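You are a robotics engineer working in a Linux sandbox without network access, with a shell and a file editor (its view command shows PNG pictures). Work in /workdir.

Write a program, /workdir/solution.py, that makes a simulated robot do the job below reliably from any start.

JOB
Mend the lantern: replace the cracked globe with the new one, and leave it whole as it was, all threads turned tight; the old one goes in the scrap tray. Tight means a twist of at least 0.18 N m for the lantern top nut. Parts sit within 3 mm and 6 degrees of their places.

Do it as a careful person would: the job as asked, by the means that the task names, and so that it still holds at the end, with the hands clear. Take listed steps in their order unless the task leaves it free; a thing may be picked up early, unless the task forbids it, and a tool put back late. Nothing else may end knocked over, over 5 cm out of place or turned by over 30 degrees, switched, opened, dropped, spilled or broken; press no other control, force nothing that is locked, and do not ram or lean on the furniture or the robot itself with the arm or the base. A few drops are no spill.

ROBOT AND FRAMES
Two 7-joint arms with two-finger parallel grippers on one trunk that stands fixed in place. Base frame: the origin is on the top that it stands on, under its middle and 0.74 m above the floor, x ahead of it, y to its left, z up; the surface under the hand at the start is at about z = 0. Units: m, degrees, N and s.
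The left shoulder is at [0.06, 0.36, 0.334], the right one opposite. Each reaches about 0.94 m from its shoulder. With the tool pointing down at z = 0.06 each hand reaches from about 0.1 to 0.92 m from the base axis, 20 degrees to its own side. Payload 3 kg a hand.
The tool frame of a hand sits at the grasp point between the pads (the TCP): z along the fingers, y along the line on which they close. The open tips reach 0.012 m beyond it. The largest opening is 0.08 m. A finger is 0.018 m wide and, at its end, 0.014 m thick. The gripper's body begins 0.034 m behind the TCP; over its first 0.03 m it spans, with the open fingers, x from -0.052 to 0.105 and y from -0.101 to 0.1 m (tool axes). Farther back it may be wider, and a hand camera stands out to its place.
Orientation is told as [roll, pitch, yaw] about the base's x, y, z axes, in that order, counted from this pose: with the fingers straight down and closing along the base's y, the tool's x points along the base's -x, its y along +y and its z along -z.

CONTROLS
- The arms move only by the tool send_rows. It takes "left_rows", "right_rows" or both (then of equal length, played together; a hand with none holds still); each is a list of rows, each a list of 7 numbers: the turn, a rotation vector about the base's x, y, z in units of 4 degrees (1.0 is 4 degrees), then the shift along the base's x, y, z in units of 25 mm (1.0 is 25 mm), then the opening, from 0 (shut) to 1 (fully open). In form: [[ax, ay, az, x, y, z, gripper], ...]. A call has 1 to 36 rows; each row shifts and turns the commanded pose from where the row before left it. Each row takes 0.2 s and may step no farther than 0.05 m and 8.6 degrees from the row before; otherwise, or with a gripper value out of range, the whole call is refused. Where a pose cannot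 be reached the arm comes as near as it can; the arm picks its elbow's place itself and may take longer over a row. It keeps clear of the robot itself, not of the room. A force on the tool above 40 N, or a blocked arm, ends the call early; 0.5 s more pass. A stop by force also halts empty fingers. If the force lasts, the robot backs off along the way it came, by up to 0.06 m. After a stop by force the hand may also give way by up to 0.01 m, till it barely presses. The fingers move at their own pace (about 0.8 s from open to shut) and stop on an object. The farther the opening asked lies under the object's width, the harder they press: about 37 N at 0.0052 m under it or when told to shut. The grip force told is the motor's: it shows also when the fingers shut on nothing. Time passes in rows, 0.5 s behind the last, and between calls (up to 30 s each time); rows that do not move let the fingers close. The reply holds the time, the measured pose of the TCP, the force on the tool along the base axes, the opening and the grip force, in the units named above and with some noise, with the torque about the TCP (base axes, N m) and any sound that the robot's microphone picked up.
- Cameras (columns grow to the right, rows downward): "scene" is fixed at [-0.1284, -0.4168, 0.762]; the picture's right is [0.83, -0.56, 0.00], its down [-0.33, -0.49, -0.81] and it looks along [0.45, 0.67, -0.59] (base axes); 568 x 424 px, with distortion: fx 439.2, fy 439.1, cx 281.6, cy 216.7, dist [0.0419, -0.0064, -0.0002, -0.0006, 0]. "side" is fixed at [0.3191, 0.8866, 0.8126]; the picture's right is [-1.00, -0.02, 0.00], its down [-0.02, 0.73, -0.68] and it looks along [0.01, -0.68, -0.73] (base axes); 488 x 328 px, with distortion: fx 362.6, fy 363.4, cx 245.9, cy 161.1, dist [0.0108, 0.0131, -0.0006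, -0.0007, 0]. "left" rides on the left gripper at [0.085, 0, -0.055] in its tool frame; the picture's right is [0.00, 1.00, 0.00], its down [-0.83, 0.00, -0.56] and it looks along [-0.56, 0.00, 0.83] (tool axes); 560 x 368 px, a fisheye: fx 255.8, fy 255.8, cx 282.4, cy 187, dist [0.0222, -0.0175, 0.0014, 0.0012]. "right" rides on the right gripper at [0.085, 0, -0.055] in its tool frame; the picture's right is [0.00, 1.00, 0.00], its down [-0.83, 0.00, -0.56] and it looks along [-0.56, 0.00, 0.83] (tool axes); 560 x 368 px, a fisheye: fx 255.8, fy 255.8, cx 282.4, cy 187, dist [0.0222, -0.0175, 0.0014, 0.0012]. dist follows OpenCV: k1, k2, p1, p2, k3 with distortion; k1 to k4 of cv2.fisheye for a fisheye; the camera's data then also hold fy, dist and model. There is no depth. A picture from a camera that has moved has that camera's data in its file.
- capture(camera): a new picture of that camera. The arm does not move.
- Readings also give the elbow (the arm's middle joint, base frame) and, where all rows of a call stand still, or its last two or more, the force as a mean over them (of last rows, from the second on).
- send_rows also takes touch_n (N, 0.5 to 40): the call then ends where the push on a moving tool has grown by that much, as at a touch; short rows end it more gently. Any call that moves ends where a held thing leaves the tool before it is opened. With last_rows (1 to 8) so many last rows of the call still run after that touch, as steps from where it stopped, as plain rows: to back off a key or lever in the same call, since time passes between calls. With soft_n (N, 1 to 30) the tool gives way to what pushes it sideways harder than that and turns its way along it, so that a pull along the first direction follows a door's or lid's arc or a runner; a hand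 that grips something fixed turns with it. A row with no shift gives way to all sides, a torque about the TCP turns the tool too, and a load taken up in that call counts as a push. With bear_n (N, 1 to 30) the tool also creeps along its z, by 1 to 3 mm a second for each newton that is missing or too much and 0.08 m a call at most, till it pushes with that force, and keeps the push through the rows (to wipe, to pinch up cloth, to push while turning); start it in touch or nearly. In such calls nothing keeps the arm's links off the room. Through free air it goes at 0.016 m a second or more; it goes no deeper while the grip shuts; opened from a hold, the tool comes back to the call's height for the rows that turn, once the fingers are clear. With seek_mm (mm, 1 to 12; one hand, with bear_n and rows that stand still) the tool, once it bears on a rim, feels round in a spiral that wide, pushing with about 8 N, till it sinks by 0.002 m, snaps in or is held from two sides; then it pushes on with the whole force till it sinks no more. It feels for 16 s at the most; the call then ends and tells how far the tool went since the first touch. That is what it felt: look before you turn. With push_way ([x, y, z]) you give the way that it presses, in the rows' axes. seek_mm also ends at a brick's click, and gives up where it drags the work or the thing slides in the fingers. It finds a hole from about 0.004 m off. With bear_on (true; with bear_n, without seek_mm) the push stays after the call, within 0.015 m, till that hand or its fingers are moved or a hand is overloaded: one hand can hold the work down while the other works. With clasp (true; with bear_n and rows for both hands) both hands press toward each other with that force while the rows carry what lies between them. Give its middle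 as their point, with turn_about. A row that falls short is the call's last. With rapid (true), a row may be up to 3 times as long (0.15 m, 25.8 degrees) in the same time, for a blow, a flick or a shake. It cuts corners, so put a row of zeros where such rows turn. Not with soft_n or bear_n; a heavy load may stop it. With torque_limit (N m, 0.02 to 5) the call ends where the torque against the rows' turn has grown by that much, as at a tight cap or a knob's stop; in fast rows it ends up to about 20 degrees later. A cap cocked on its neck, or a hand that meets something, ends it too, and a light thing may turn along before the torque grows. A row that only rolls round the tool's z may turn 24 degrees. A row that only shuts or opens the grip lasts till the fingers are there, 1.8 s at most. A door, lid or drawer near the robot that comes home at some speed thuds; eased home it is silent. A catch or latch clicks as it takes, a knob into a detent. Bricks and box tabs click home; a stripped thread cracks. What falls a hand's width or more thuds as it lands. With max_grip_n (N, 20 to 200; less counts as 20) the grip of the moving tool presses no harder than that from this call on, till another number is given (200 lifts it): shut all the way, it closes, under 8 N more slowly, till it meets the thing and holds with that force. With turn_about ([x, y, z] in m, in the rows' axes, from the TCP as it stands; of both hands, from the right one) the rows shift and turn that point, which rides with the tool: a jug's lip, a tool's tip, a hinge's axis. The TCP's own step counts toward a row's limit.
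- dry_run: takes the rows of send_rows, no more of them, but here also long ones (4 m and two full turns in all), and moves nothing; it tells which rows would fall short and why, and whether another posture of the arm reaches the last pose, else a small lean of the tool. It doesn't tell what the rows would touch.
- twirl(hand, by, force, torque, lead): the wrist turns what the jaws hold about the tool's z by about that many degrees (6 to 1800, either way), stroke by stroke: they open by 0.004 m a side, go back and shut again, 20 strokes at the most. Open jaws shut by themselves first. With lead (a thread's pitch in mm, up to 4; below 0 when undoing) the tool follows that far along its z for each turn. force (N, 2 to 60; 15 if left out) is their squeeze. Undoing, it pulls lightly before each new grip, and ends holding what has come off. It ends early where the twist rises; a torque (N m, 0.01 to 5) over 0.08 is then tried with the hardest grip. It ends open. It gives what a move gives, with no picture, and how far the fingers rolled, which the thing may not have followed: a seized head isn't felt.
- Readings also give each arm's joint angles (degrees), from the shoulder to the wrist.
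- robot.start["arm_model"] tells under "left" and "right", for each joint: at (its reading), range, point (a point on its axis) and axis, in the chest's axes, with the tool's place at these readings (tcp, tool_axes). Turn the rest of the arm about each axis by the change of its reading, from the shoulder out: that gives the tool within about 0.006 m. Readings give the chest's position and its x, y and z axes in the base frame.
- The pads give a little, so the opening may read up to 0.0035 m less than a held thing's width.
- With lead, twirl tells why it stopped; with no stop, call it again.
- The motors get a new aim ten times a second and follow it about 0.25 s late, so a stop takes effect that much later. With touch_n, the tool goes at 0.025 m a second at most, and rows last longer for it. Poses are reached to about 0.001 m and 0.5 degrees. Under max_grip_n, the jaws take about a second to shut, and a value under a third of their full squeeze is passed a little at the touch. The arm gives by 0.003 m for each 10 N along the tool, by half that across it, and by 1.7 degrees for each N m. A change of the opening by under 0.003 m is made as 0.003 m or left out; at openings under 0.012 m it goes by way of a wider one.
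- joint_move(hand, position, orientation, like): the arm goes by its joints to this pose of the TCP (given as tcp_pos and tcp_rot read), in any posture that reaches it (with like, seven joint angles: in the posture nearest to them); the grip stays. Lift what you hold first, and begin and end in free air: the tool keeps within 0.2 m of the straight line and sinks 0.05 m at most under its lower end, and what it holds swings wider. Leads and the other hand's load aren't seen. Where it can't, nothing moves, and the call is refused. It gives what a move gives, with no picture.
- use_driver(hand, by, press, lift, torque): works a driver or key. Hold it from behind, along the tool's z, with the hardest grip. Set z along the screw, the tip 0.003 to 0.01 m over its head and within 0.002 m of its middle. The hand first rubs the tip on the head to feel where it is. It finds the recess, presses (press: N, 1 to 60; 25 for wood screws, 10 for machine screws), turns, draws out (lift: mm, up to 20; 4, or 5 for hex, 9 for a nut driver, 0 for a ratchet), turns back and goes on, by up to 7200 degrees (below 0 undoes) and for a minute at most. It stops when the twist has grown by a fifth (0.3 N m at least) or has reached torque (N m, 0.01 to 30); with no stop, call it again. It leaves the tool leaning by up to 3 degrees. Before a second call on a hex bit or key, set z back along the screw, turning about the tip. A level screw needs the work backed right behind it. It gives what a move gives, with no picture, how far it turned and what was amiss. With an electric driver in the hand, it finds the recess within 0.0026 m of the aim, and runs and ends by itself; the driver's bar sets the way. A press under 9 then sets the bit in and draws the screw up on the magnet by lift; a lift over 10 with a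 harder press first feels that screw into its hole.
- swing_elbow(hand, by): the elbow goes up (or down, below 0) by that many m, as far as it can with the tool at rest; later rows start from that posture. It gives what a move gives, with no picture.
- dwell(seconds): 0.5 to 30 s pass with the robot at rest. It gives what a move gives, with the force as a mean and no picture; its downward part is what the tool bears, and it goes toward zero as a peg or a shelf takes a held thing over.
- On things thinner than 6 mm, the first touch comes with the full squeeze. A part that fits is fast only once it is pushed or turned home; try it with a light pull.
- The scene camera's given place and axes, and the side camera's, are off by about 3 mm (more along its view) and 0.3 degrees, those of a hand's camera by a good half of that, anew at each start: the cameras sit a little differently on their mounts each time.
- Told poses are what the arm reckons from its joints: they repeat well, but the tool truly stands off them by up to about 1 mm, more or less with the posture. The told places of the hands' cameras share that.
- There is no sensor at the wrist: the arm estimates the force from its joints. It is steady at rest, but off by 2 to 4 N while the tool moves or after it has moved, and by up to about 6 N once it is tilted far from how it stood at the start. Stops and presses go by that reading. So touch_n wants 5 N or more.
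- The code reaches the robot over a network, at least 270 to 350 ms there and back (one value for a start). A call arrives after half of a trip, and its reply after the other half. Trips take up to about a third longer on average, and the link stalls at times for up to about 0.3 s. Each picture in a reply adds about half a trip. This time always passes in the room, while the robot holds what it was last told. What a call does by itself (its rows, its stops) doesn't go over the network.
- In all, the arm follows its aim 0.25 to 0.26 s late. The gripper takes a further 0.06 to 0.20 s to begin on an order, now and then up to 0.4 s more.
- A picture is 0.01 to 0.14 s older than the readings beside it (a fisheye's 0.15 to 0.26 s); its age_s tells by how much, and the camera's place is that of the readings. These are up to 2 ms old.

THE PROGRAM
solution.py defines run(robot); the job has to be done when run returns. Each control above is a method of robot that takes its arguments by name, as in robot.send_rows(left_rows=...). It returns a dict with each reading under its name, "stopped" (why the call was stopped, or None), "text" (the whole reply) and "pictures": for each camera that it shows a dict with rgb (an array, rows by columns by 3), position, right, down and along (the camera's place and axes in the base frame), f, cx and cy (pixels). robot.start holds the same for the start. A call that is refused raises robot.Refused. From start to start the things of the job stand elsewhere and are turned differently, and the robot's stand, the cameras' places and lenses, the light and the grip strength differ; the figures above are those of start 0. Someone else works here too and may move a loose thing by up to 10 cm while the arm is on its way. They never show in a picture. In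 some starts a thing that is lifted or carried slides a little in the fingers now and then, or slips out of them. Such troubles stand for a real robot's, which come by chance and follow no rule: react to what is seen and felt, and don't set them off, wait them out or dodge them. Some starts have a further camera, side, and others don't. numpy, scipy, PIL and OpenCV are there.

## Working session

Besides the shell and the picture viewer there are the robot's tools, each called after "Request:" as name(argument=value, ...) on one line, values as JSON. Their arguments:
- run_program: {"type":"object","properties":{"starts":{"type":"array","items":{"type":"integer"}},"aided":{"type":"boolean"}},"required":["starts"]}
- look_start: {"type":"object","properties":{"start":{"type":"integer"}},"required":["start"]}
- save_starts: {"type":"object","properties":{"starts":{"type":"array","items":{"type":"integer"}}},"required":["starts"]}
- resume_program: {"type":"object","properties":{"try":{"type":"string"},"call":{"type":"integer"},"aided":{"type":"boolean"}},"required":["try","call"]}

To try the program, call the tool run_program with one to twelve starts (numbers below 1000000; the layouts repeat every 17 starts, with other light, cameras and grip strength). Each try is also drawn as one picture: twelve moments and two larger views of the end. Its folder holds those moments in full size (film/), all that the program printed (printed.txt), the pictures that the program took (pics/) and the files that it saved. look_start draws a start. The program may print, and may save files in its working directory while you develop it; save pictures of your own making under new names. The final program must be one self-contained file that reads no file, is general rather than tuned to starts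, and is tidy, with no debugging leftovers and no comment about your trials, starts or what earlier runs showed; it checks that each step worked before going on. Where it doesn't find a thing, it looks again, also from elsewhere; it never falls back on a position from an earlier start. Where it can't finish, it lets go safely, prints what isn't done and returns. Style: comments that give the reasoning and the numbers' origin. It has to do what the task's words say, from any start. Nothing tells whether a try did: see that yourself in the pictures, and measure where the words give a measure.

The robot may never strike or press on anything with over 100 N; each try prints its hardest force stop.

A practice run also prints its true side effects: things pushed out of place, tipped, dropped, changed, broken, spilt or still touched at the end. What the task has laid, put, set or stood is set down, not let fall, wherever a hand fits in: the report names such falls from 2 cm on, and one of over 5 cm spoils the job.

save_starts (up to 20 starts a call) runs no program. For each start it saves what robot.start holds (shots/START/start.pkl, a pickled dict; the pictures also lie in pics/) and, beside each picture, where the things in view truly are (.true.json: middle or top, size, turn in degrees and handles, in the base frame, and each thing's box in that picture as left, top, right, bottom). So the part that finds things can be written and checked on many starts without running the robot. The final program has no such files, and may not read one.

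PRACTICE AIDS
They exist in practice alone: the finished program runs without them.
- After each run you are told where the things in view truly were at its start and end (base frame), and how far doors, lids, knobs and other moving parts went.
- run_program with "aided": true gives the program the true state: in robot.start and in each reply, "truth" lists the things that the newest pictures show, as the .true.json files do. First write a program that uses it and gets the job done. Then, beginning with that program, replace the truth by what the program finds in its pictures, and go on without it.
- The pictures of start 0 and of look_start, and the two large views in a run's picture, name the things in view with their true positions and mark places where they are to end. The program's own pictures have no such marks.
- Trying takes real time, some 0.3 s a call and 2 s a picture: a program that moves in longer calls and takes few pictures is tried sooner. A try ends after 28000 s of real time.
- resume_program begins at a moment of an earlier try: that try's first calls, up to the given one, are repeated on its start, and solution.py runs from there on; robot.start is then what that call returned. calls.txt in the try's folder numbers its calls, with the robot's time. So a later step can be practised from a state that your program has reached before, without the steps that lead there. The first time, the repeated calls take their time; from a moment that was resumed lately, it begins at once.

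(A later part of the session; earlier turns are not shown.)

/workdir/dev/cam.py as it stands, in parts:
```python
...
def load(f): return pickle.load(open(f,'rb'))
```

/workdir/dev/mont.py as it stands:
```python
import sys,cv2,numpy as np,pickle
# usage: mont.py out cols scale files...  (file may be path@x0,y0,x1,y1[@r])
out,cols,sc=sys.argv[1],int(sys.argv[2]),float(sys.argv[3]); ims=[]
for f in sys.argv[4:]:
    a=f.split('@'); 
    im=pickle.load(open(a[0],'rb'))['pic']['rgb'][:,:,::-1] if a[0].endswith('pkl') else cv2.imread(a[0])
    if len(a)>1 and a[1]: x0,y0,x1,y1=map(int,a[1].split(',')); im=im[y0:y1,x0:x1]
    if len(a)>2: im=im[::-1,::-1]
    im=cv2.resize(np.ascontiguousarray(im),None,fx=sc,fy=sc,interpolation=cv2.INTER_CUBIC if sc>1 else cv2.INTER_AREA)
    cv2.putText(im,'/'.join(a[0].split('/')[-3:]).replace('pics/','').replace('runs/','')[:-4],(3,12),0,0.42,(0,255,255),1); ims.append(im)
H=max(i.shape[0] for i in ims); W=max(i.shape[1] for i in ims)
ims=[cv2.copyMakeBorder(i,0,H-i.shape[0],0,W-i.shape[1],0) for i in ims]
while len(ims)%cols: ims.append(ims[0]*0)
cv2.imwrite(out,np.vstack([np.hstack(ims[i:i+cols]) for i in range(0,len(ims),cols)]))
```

```bash
cd /workdir; cut -c1-330 runs/009_start0/log.txt | tail -36
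```

```text
18 t447.8 send_rows r 1  [0.3305, 0.1861, 0.2342] [-0.1, 0.0, -160.2] F [-0.2, 0.8, -1.0] Mz -0.03 w 0.08 0.1 q [-2, 54, 82, 108, -57, 73, -102] stops so far: 1, the hardest at 40 N
19 capture right {'base': (330, 187, 99, -8, 0), 'new': (209, 178, 35, -62, 0), 'ring': (423, -221, 11, -6, 0), 'hood': (452, -100, 13, -7, 0), 'nut': (441, 21, 7, -99, 0), 'cra': (268, -60, 39, -8, 0), 'tray': (270, -60, 15, -90, 0)}
20 t452.0 send_rows r 14  [0.3303, 0.1864, 0.2893] [-0.1, 0.0, 89.7] F [-0.3, 0.4, -1.6] Mz -0.07 w 0.08 0.0 q [0, 35, 74, 106, -36, 68, -2] stops so far: 1, the hardest at 40 N
21 t453.0 send_rows r 1  [0.3301, 0.1865, 0.2892] [-0.1, 0.0, 89.9] F [-0.1, 0.5, -1.8] Mz -0.07 w 0.08 0.1 q [0, 35, 74, 106, -36, 68, -3] stops so far: 1, the hardest at 40 N
22 capture right {'base': (330, 187, 99, -8, 0), 'new': (209, 178, 35, -62, 0), 'hood': (452, -100, 13, -7, 0), 'nut': (441, 21, 7, -99, 0), 'cra': (268, -60, 39, -8, 0), 'tray': (270, -60, 15, -90, 0)}
base 0.7295081967213115 [329.69 185.9   -1.87] [-0.78 -0.88  2.59 -1.98  0.4  -3.26]
23 t456.9 send_rows r 12  [0.3305, 0.1852, 0.3003] [0.1, 44.8, 135.1] F [-1.4, 2.8, -0.6] Mz -0.06 w 0.08 0.1 q [33, 39, 57, 88, -62, 107, -39] stops so far: 1, the hardest at 40 N
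24 t457.9 send_rows r 4  [0.3051, 0.1835, 0.3001] [0.0, 44.8, 135.0] F [0.0, 2.5, -0.2] Mz -0.17 w 0.08 0.1 q [33, 39, 60, 90, -61, 108, -36] right hand out of reach, approached as far as the arm can: row 1 (row 1: the arm would meet the other arm; short by 0.005 m and 0.0 degrees) | stops so far: 1, the hardest at 40 N
25 t459.0 send_rows r 7  [0.3052, 0.1837, 0.3] [0.1, 44.7, 135.0] F [0.0, 2.5, -0.2] Mz -0.18 w 0.08 0.1 q [33, 39, 60, 90, -61, 108, -36] right hand out of reach, approached as far as the arm can: row 1 (row 1: the arm would meet the other arm; short by 0.03 m and 0.0 degrees) | stops so far: 1, the hardest at 40 N
26 t460.0 send_rows r 1  [0.3052, 0.1837, 0.3] [0.1, 44.7, 135.0] F [0.0, 2.5, -0.2] Mz -0.19 w 0.08 0.0 q [33, 39, 60, 90, -61, 108, -36] stops so far: 1, the hardest at 40 N
27 capture right {'base': (330, 187, 99, -8, 0), 'new': (209, 178, 35, -62, 0), 'ring': (423, -221, 11, -6, 0), 'hood': (452, -100, 13, -7, 0), 'nut': (441, 21, 7, -99, 0), 'cra': (268, -60, 39, -8, 0), 'tray': (270, -60, 15, -90, 0)}
globe 1.0 [207.49 175.57   0.  ]
28 t461.6 send_rows r 7  [0.3052, 0.1837, 0.3] [0.1, 44.7, 135.0] F [0.0, 2.5, -0.2] Mz -0.18 w 0.08 0.0 q [33, 39, 60, 90, -61, 108, -36] right hand out of reach, approached as far as the arm can: row 1 (row 1: the arm would meet the other arm; short by 0.031 m and 0.0 degrees) | stops so far: 1, the hardest at 40 N
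29 t462.6 send_rows r 36 {'touch_n': 8} [0.3052, 0.1837, 0.3] [0.1, 44.7, 135.0] F [0.0, 2.5, -0.3] Mz -0.18 w 0.08 0.0 q [33, 39, 60, 90, -61, 108, -36] right hand out of reach, approached as far as the arm can: row 1 (row 1: the arm would meet the other arm; short by 0.004 m and 0.0 degrees) | stops so far: 1, the hardest at 4
30 t463.7 send_rows r 17 {'touch_n': 8} [0.3052, 0.1837, 0.3] [0.1, 44.7, 135.0] F [0.0, 2.5, -0.2] Mz -0.18 w 0.08 0.1 q [33, 39, 60, 90, -61, 108, -36] right hand out of reach, approached as far as the arm can: row 1 (row 1: the arm would meet the other arm; short by 0.005 m and 0.0 degrees) | stops so far: 1, the hardest at 4
31 t467.7 send_rows r 1 {'max_grip_n': 20} [0.3049, 0.1839, 0.2992] [0.1, 44.9, 135.0] F [-1.0, 2.4, 0.4] Mz 0.09 w 0.0 23.3 q [34, 39, 60, 90, -61, 108, -36] stops so far: 1, the hardest at 40 N
32 t468.8 send_rows r 21  [0.3049, 0.1839, 0.2992] [0.1, 44.8, 135.0] F [-1.1, 2.5, 0.4] Mz 0.08 w 0.0 23.3 q [34, 39, 60, 90, -61, 108, -36] right hand out of reach, approached as far as the arm can: row 1 (row 1: the arm would meet the other arm; short by 0.01 m and 0.0 degrees) | stops so far: 1, the hardest at 40 N
33 t469.8 send_rows r 1  [0.3049, 0.1839, 0.2992] [0.1, 44.9, 135.0] F [-1.1, 2.4, 0.3] Mz 0.08 w 0.0 23.3 q [34, 39, 60, 90, -61, 108, -36] stops so far: 1, the hardest at 40 N
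34 capture right {'base': (330, 187, 99, -8, 0), 'new': (209, 178, 35, -62, 0), 'ring': (423, -221, 11, -6, 0), 'hood': (452, -100, 13, -7, 0), 'nut': (441, 21, 7, -99, 0), 'cra': (268, -60, 39, -8, 0), 'tray': (270, -60, 15, -90, 0)}
held 0.09615384615384616 [ 1.43  1.71 -0.16] [0. 0. 1.]
35 t471.4 send_rows r 3  [0.3049, 0.1839, 0.2992] [0.1, 44.8, 135.0] F [-1.0, 2.5, 0.4] Mz 0.08 w 0.0 22.5 q [34, 39, 60, 90, -61, 108, -36] right hand out of reach, approached as far as the arm can: row 1 (row 1: the arm would meet the other arm; short by 0.033 m and 0.0 degrees) | stops so far: 1, the hardest at 40 N
36 t472.5 send_rows r 1  [0.3293, 0.1861, 0.2804] [0.2, 44.9, 135.0] F [-0.5, 0.9, 0.8] Mz -0.04 w 0.0 23.0 q [33, 41, 57, 89, -63, 106, -37] stops so far: 1, the hardest at 40 N
37 t473.7 send_rows r 13  [0.3296, 0.1857, 0.2649] [0.1, 44.9, 135.0] F [-0.6, 2.0, 0.2] Mz -0.09 w 0.0 22.8 q [34, 42, 57, 90, -63, 105, -36] right hand out of reach, approached as far as the arm can: row 2 (row 2: the arm would meet the other arm; short by 0.003 m and 0.0 degrees) | stops so far: 1, the hardest at 40 N
38 t474.8 send_rows r 1  [0.3295, 0.1858, 0.2652] [0.1, 44.9, 135.0] F [-0.6, 2.0, 0.3] Mz -0.08 w 0.0 23.1 q [34, 42, 57, 90, -63, 105, -36] stops so far: 1, the hardest at 40 N
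39 capture right {'base': (330, 187, 99, -8, 0), 'new': (209, 178, 35, -62, 0), 'ring': (423, -221, 11, -6, 0), 'hood': (452, -100, 13, -7, 0), 'nut': (441, 21, 7, -99, 0), 'cra': (268, -60, 39, -8, 0), 'tray': (270, -60, 15, -90, 0)}
40 t483.3 send_rows r 36 {'touch_n': 6} [0.3295, 0.1858, 0.2651] [0.1, 44.9, 135.0] F [-0.7, 2.0, 0.2] Mz -0.08 w 0.0 22.9 q [34, 42, 57, 90, -63, 105, -36] stops so far: 1, the hardest at 40 N
41 t491.0 send_rows r 34 {'touch_n': 6} [0.3295, 0.1858, 0.2651] [0.1, 44.9, 135.0] F [-0.7, 2.0, 0.2] Mz -0.08 w 0.0 23.6 q [34, 42, 57, 90, -63, 105, -36] stops so far: 1, the hardest at 40 N
42 capture right {'base': (330, 187, 99, -8, 0), 'new': (209, 178, 35, -62, 0), 'ring': (423, -221, 11, -6, 0), 'hood': (452, -100, 13, -7, 0), 'nut': (441, 21, 7, -99, 0), 'cra': (268, -60, 39, -8, 0), 'tray': (270, -60, 15, -90, 0)}
43 t493.1 send_rows r 1  [0.3296, 0.1858, 0.2651] [0.1, 44.9, 135.0] F [-0.8, 2.0, 0.2] Mz -0.08 w 0.0796 0.1 q [34, 42, 57, 90, -63, 105, -36] stops so far: 1, the hardest at 40 N
44 t494.2 send_rows r 1  [0.3296, 0.1858, 0.2651] [0.1, 44.9, 135.0] F [-0.8, 2.0, 0.3] Mz -0.09 w 0.0796 0.1 q [34, 42, 57, 90, -63, 105, -36] stops so far: 1, the hardest at 40 N
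45 capture right {'base': (330, 187, 99, -8, 0), 'new': (209, 178, 35, -62, 0), 'ring': (423, -221, 11, -6, 0), 'hood': (452, -100, 13, -7, 0), 'nut': (441, 21, 7, -99, 0), 'cra': (268, -60, 39, -8, 0), 'tray': (270, -60, 15, -90, 0)}
46 t495.7 send_rows r 2  [0.3296, 0.1858, 0.2651] [0.1, 44.9, 135.0] F [-0.7, 2.0, 0.3] Mz -0.08 w 0.0796 0.0 q [34, 42, 57, 90, -63, 105, -36] right hand out of reach, approached as far as the arm can: row 1 (row 1: the arm would meet the other arm; short by 0.018 m and 0.0 degrees) | stops so far: 1, the hardest at 40 N
47 t496.8 send_rows r 1  [0.3296, 0.1858, 0.2651] [0.1, 44.9, 135.0] F [-0.7, 2.0, 0.3] Mz -0.08 w 0.0796 0.0 q [34, 42, 57, 90, -63, 105, -36] stops so far: 1, the hardest at 40 N
48 capture right {'base': (330, 187, 99, -8, 0), 'new': (209, 178, 35, -62, 0), 'ring': (423, -221, 11, -6, 0), 'hood': (452, -100, 13, -7, 0), 'nut': (441, 21, 7, -99, 0), 'cra': (268, -60, 39, -8, 0), 'tray': (270, -60, 15, -90, 0)}
49 t501.6 send_rows r 17  [0.3294, 0.1857, 0.2807] [-0.2, 0.0, 44.7] F [1.2, 1.1, -0.5] Mz 0.08 w 0.0796 0.0 q [6, 28, 66, 108, -29, 63, 38] stops so far: 1, the hardest at 40 N
c [329.69 185.9   -0.  ] [np.float64(-0.0007815788096347168), np.float64(-0.0008753003406060732), np.float64(0.0025920044799343737), np.float64(-0.0019794383859505866), np.float64(0.0004007483827693874), np.float64(-0.00326297818419181)]
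```

View /workdir/runs/009_start0/film.png

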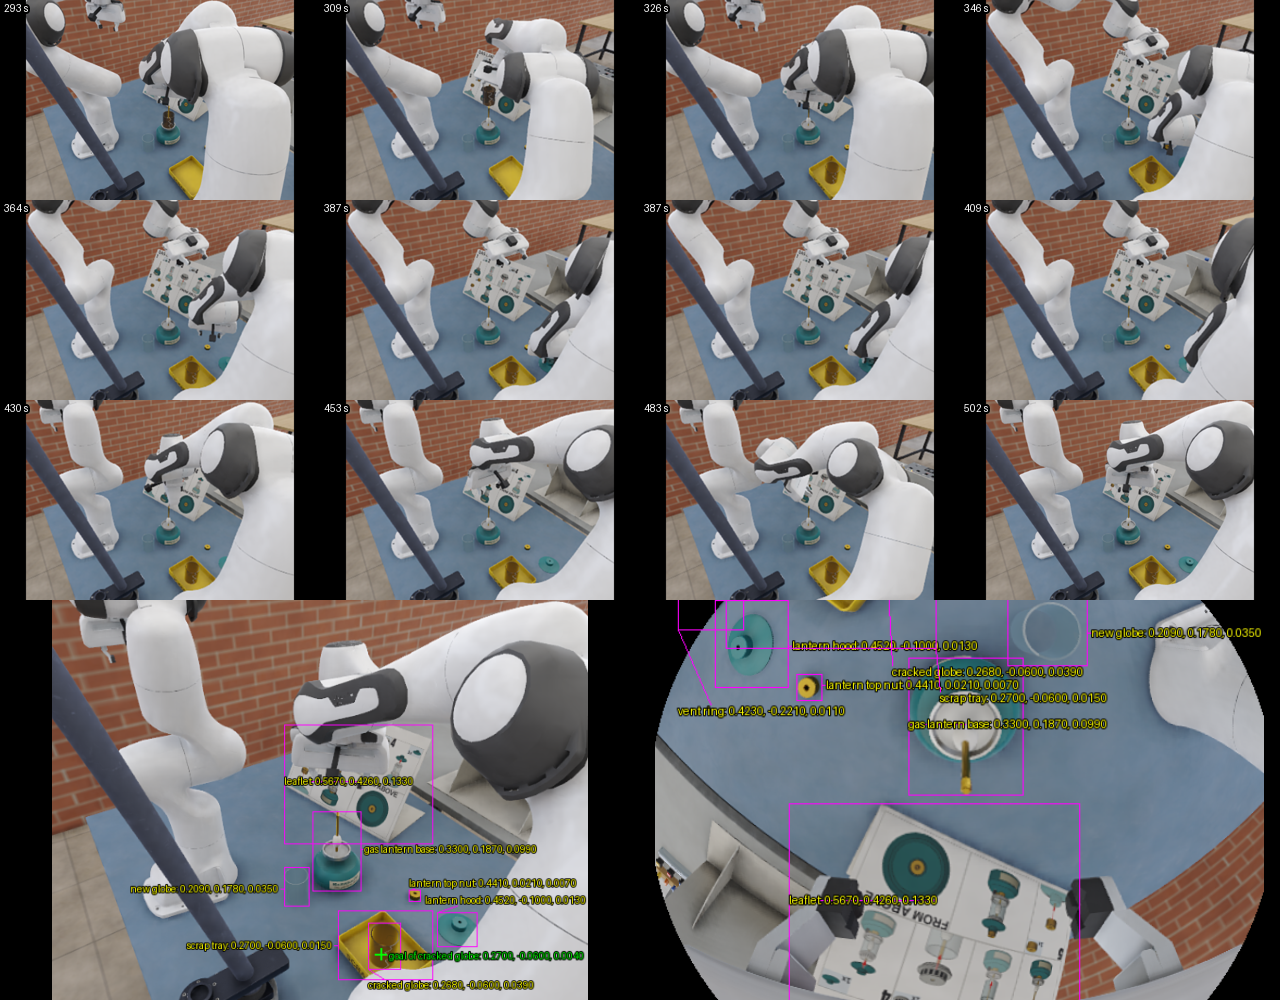

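```bash
cd /workdir; python3 - <<'E'
import pickle,numpy as np
st=pickle.load(open('/workdir/shots/0/start.pkl','rb'))
for h in('left','right'):
    m=st['arm_model'][h]; print(h,m['at'],m['range']); print(np.round(m['point'],3).tolist()); print(np.round(m['axis'],2).tolist(), m['tcp'])
print(st['text'][-600:])
E
grep -v capture runs/009_start0/log.txt | head -14 | cut -c1-220; cat runs/007_start1/printed.txt | cut -c1-250 | head -20
```

```text
left [-17.55, -20.87, -0.11, 121.26, -0.05, 79.58, -17.62] [[-164.0, 164.0], [-99.0, 99.0], [-164.0, 164.0], [6.0, 174.0], [-164.0, 164.0], [-33.0, 179.0], [-209.0, 119.0]]
[[0.06, 0.36, 0.0], [0.06, 0.36, 0.0], [-0.047, 0.326, 0.295], [0.026, 0.349, 0.325], [0.4, 0.468, 0.337], [0.4, 0.468, 0.337], [0.484, 0.495, 0.23]]
[[0.0, 0.0, -1.0], [-0.3, 0.95, 0.0], [0.34, 0.11, -0.93], [-0.3, 0.95, -0.0], [-0.94, -0.3, 0.18], [-0.3, 0.95, 0.0], [-0.0, -0.0, 1.0]] [0.4842, 0.4952, 0.1296]
right [38.84, 4.05, 5.03, 100.43, -0.41, 75.61, 43.93] [[-164.0, 164.0], [-99.0, 99.0], [-164.0, 164.0], [6.0, 174.0], [-164.0, 164.0], [-33.0, 179.0], [-209.0, 119.0]]
[[0.06, -0.36, 0.0], [0.06, -0.36, 0.0], [0.077, -0.346, 0.315], [0.137, -0.289, 0.309], [0.42, -0.017, 0.293], [0.42, -0.017, 0.293], [0.483, 0.044, 0.186]]
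[[0.0, 0.0, 1.0], [-0.63, 0.78, 0.0], [0.06, 0.04, 1.0], [-0.69, 0.72, 0.01], [0.7, 0.67, -0.25], [-0.69, 0.72, -0.0], [-0.0, -0.0, -1.0]] [0.4829, 0.0438, 0.0863]
0, 0.0]
left_force: [0.0, 0.0, 0.1]
left_moment: [0.01, -0.01, 0.0]
left_grip_width: 0.08
left_grip_force: 0.0
left_joint angles: [-17.5, -20.9, -0.1, 121.3, -0.1, 79.6, -17.6]
left_elbow: [0.0258, 0.349, 0.6591]
right_tcp_pos: [0.4831, 0.0437, 0.4202]
right_tcp_rot: [-0.1, 0.0, 0.0]
right_force: [0.0, 0.0, 0.0]
right_moment: [-0.02, 0.01, 0.0]
right_grip_width: 0.08
right_grip_force: 0.1
right_joint angles: [38.8, 4.0, 5.0, 100.4, -0.4, 75.6, 43.9]
right_elbow: [0.1369, -0.2891, 0.6429]
chest position: [0.0001, 0.0, 0.334]
chest axes: [[1.0, -0.0004, 0.0], [0.0004, 1.0, 0.0], [0.0, 0.0, 1.0]]
1 t418.2 joint_move l 0  [0.3994, 0.4499, 0.5004] [0.0, 0.0, 0.0] F [2.0, 1.6, 1.0] Mz -0.04 w 0.08 0.1 q [-16, -37, 0, 128, 0, 88, -15] stops so far: 1, the hardest at 40 N
2 t421.3 joint_move l 0  [0.0997, 0.85, 0.4198] [0.0, 0.2, 85.0] F [1.6, 1.2, 1.1] Mz -0.08 w 0.08 0.1 q [-82, -12, -3, 119, -1, 73, 0] stops so far: 1, the hardest at 40 N
3 t423.3 send_rows r 6  [0.4197, -0.2199, 0.2995] [0.4, 0.1, 45.3] F [0.4, 0.8, -0.1] Mz 0.22 w 0.08 0.0 q [-11, -30, 31, 150, 18, 58, -39] stops so far: 1, the hardest at 40 N
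4 t426.6 send_rows r 12  [0.3305, 0.1872, 0.2993] [-0.2, 0.1, 44.9] F [0.1, 0.6, -1.7] Mz 0.01 w 0.08 0.0 q [8, 24, 62, 106, -24, 64, 34] stops so far: 1, the hardest at 40 N
5 t429.2 send_rows r 9  [0.3301, 0.1864, 0.2341] [0.0, 0.1, -25.2] F [0.5, -0.3, 0.5] Mz 0.02 w 0.08 0.0 q [21, 23, 46, 111, -20, 54, 102] stops so far: 1, the hardest at 40 N
6 t430.3 send_rows r 1  [0.3302, 0.1864, 0.2344] [0.0, 0.1, -25.0] F [0.5, -0.4, 0.4] Mz 0.02 w 0.08 0.0 q [21, 23, 46, 111, -20, 54, 102] stops so far: 1, the hardest at 40 N
8 t434.5 send_rows r 14  [0.3305, 0.1864, 0.2341] [-0.2, 34.9, 45.0] F [-0.3, 1.9, 0.3] Mz 0.02 w 0.08 0.1 q [27, 52, 53, 73, -22, 104, 34] stops so far: 1, the hardest at 40 N
9 t435.6 send_rows r 1  [0.3305, 0.1866, 0.2344] [-0.3, 34.8, 44.8] F [-0.1, 1.8, 0.4] Mz 0.0 w 0.08 0.0 q [27, 52, 53, 73, -21, 104, 34] stops so far: 1, the hardest at 40 N
11 t438.3 send_rows r 7  [0.3297, 0.1862, 0.2346] [-0.2, 0.0, 64.9] F [1.4, -0.6, 0.2] Mz 0.14 w 0.08 0.1 q [6, 34, 65, 110, -36, 60, 22] stops so far: 1, the hardest at 40 N
12 t439.4 send_rows r 1  [0.3297, 0.1863, 0.2344] [-0.2, 0.0, 64.8] F [1.8, -0.6, 0.4] Mz 0.01 w 0.08 0.0 q [6, 34, 65, 110, -36, 60, 22] stops so far: 1, the hardest at 40 N
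14 t443.1 send_rows r 12  [0.3302, 0.1864, 0.2344] [0.2, -0.1, 155.1] F [0.3, 0.6, -0.6] Mz 0.1 w 0.08 0.1 q [-1, 48, 78, 108, -51, 69, -60] stops so far: 1, the hardest at 40 N
15 t444.2 send_rows r 1  [0.3302, 0.1865, 0.2344] [0.2, 0.0, 154.9] F [0.4, 0.5, -0.6] Mz 0.21 w 0.08 0.1 q [0, 48, 78, 108, -51, 69, -60] stops so far: 1, the hardest at 40 N
17 t446.7 send_rows r 6  [0.3305, 0.1861, 0.2342] [-0.1, 0.0, -160.0] F [-0.2, 0.8, -1.0] Mz -0.03 w 0.08 0.0 q [-2, 54, 82, 108, -57, 73, -102] stops so far: 1, the hardest at 40 N
18 t447.8 send_rows r 1  [0.3305, 0.1861, 0.2342] [-0.1, 0.0, -160.2] F [-0.2, 0.8, -1.0] Mz -0.03 w 0.08 0.1 q [-2, 54, 82, 108, -57, 73, -102] stops so far: 1, the hardest at 40 N
 t 5.9 left [0.2008, 0.8002, 0.4494] [0.1, -0.2, 72.3] F [0.0, 0.9, 0.6] M [-0.07, -0.21, 0.11] w 0.08 0.1 q [-34.1, -21.9, -32.4, 120.4, -11.9, 78.3, 10.2]
 t 8.1 right [0.4999, -0.1005, 0.3601] [0.1, 30.3, 30.0] F [-1.1, 0.5, -1.4] M [0.02, -0.09, -0.13] w 0.08 0.1 q [27.9, 12.4, 2.8, 95.8, -0.1, 102.0, 0.8]
 t 11.1 right [0.2703, -0.0202, 0.3602] [-0.2, 29.6, 44.6] F [0.6, 0.7, -1.7] M [-0.15, -0.07, -0.11] w 0.08 0.1 q [39.1, -8.3, 15.5, 121.2, 6.6, 96.2, 8.2]
 t 13.9 right [0.2994, 0.2207, 0.3595] [0.1, 30.4, 50.3] F [-0.1, 1.1, -2.3] M [-0.11, 0.04, -0.03] w 0.08 0.1 q [52.7, 40.3, 21.0, 55.6, -2.5, 114.6, 21.7]
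 t 16.8 right [0.4995, 0.1582, 0.3799] [0.2, 19.8, 45.1] F [-0.1, -0.3, -1.1] M [-0.03, -0.12, -0.27] w 0.08 0.0 q [44.7, 52.9, 14.4, 28.3, -8.8, 119.1, 7.3]
 t 23.8 right [0.2779, 0.079, 0.2354] [-0.2, -0.1, -6.5] F [1.6, -1.7, 0.6] M [0.26, -0.02, 0.08] w 0.08 0.1 q [34.6, -2.4, 29.1, 136.6, 1.4, 45.7, 69.1]
 t 28.4 right [0.2774, 0.0791, 0.2349] [0.3, 35.0, 63.7] F [1.1, 0.3, -1.6] M [0.04, 0.2, -0.07] w 0.08 0.0 q [35.7, 20.4, 30.7, 107.3, -7.5, 90.3, 6.8]
 t 32.3 right [0.2784, 0.0791, 0.2148] [-0.1, 0.2, 83.4] F [1.3, -1.2, -0.2] M [0.24, 0.1, -0.08] w 0.08 0.1 q [30.7, 0.1, 32.9, 137.5, -0.3, 42.6, -19.6]
 t 37.3 right [0.2774, 0.0792, 0.2352] [0.2, 0.0, 173.5] F [0.6, -1.1, -1.2] M [0.03, 0.05, -0.2] w 0.08 0.0 q [33.5, -2.4, 30.2, 136.6, 1.6, 45.7, -111.0]
 t 42.4 right [0.2779, 0.0784, 0.2152] [-0.1, -0.2, -106.7] F [-1.1, -0.3, 0.1] M [-0.01, -0.23, 0.08] w 0.08 0.0 q [36.4, 0.0, 27.1, 137.5, 0.2, 42.7, -189.9]
 t 46.5 right [0.2777, 0.0789, 0.2402] [0.2, 29.8, -155.8] F [0.1, 0.4, 0.2] M [-0.11, 0.07, -0.03] w 0.08 0.1 q [17.9, -11.6, 46.9, 149.6, -35.6, 19.1, -106.4]
 t 51.6 right [0.277, 0.0784, 0.2898] [0.1, 0.0, 108.7] F [1.1, -0.2, -1.9] M [0.05, 0.05, -0.18] w 0.08 0.1 q [14.7, -10.5, 47.8, 133.2, 9.7, 54.4, -52.3]
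```

```bash
cd /workdir; python3 - <<'E'
import json,glob,pickle,numpy as np
for s in range(17):
    T={}
    for f in glob.glob(f'shots/{s}/pics/*.true.json'):
        for t in json.load(open(f))['things']: T[t['name']]=t
    st=pickle.load(open(f'shots/{s}/start.pkl','rb'))
    g=lambda n:(tuple(T[n].get('centre',T[n].get('top'))[:2]),int(T[n]['yaw'])) if n in T else None
    print(s,'L',g('gas lantern base'),'G',g('new globe'),'T',g('scrap tray'),'leaf',g('leaflet'),[ (n,g(n)[0]) for n in T if n not in('gas lantern base','new globe','scrap tray','leaflet','lantern hood','lantern top nut','cracked globe','vent ring')],st['chest position'],np.round(st['pictures']['scene']['position'],2))
E
python3 dev/mont.py dev/a.png 3 1 shots/{1,5,12,3,10,14}/pics/000_side.png
```

```text
0 L ((0.329, 0.187), -11) G ((0.209, 0.178), -62) T ((0.27, -0.06), -90) leaf ((0.567, 0.426), -78) [] [0.0001, 0.0, 0.334] [-0.13 -0.42  0.76]
1 L ((0.278, 0.079), -42) G ((0.123, 0.197), -84) T ((0.27, -0.16), -90) leaf ((0.607, 0.33), -87) [] [0.0, 0.0002, 0.3339] [ 0.6  -0.75  1.1 ]
2 L ((0.207, 0.118), -153) G ((0.336, 0.104), -125) T ((0.336, -0.091), -63) leaf ((0.596, 0.244), -94) [] [0.0001, -0.0002, 0.334] [-0.2  -0.31  0.86]
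3 L ((0.378, 0.156), -60) G ((0.213, 0.275), -71) T ((0.27, -0.06), -90) leaf ((0.595, 0.45), -95) [] [-0.0001, -0.0001, 0.334] [0.   0.97 1.24]
4 L ((0.275, 0.11), -62) G ((0.218, 0.18), -88) T ((0.27, -0.16), -90) leaf ((0.562, 0.245), -77) [] [-0.0001, -0.0, 0.334] [ 0.34 -0.66  0.68]
5 L ((0.548, 0.17), 25) G ((0.406, 0.009), 64) T ((0.38, 0.31), 90) leaf None [] [-0.0002, -0.0, 0.334] [1.11 0.78 1.07]
6 L ((0.197, 0.097), -111) G ((0.283, 0.17), -72) T ((0.32, -0.11), -90) leaf ((0.61, 0.366), -100) [] [0.0001, 0.0, 0.334] [0.05 0.81 0.9 ]
7 L ((0.3, 0.071), -43) G ((0.272, 0.202), -60) T ((0.27, -0.16), -90) leaf ((0.529, 0.247), -89) [] [0.0001, 0.0002, 0.3339] [ 0.73 -0.57  0.65]
8 L ((0.269, 0.07), -158) G ((0.436, 0.154), -110) T ((0.32, -0.21), -90) leaf ((0.63, 0.301), -101) [('potted parsley', (0.68, -0.527))] [0.0001, -0.0001, 0.334] [0.24 0.78 0.86]
9 L ((0.273, 0.08), -138) G ((0.383, 0.065), -108) T ((0.255, -0.147), 62) leaf ((0.62, 0.203), -104) [] [0.0, -0.0, 0.3339] [0.25 0.83 0.69]
10 L ((0.309, 0.141), -71) G ((0.245, 0.342), -81) T ((0.27, -0.06), -90) leaf ((0.611, 0.326), -90) [('potted parsley', (0.63, -0.377))] [-0.0, 0.0001, 0.334] [-0.08 -0.23  0.88]
11 L ((0.376, 0.183), -49) G ((0.415, 0.283), -75) T ((0.32, -0.06), -90) leaf ((0.623, 0.268), -85) [] [0.0, 0.0002, 0.3341] [-0.15  0.97  0.93]
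12 L ((0.193, 0.136), -149) G ((0.486, 0.175), -11) T ((0.27, -0.16), -90) leaf ((0.605, 0.242), -81) [] [-0.0, -0.0001, 0.3341] [ 1.24 -0.66  1.25]
13 L ((0.202, 0.092), -93) G ((0.295, 0.15), -65) T ((0.352, -0.135), 110) leaf ((0.561, 0.239), -70) [] [0.0001, 0.0001, 0.3339] [ 0.27 -0.59  0.82]
14 L ((0.236, 0.13), -114) G ((0.267, 0.216), -122) T ((0.22, -0.21), -90) leaf ((0.516, 0.277), -98) [] [-0.0, 0.0001, 0.3339] [0.08 0.84 0.69]
15 L ((0.268, 0.079), -134) G ((0.382, 0.15), -93) T ((0.316, -0.192), -92) leaf ((0.651, 0.211), -98) [] [0.0001, 0.0001, 0.3339] [0.16 1.06 0.95]
16 L ((0.319, 0.116), -140) G ((0.41, 0.208), -98) T ((0.32, -0.21), -90) leaf ((0.666, 0.193), -92) [] [0.0, -0.0, 0.334] [0.2  0.81 0.74]
```

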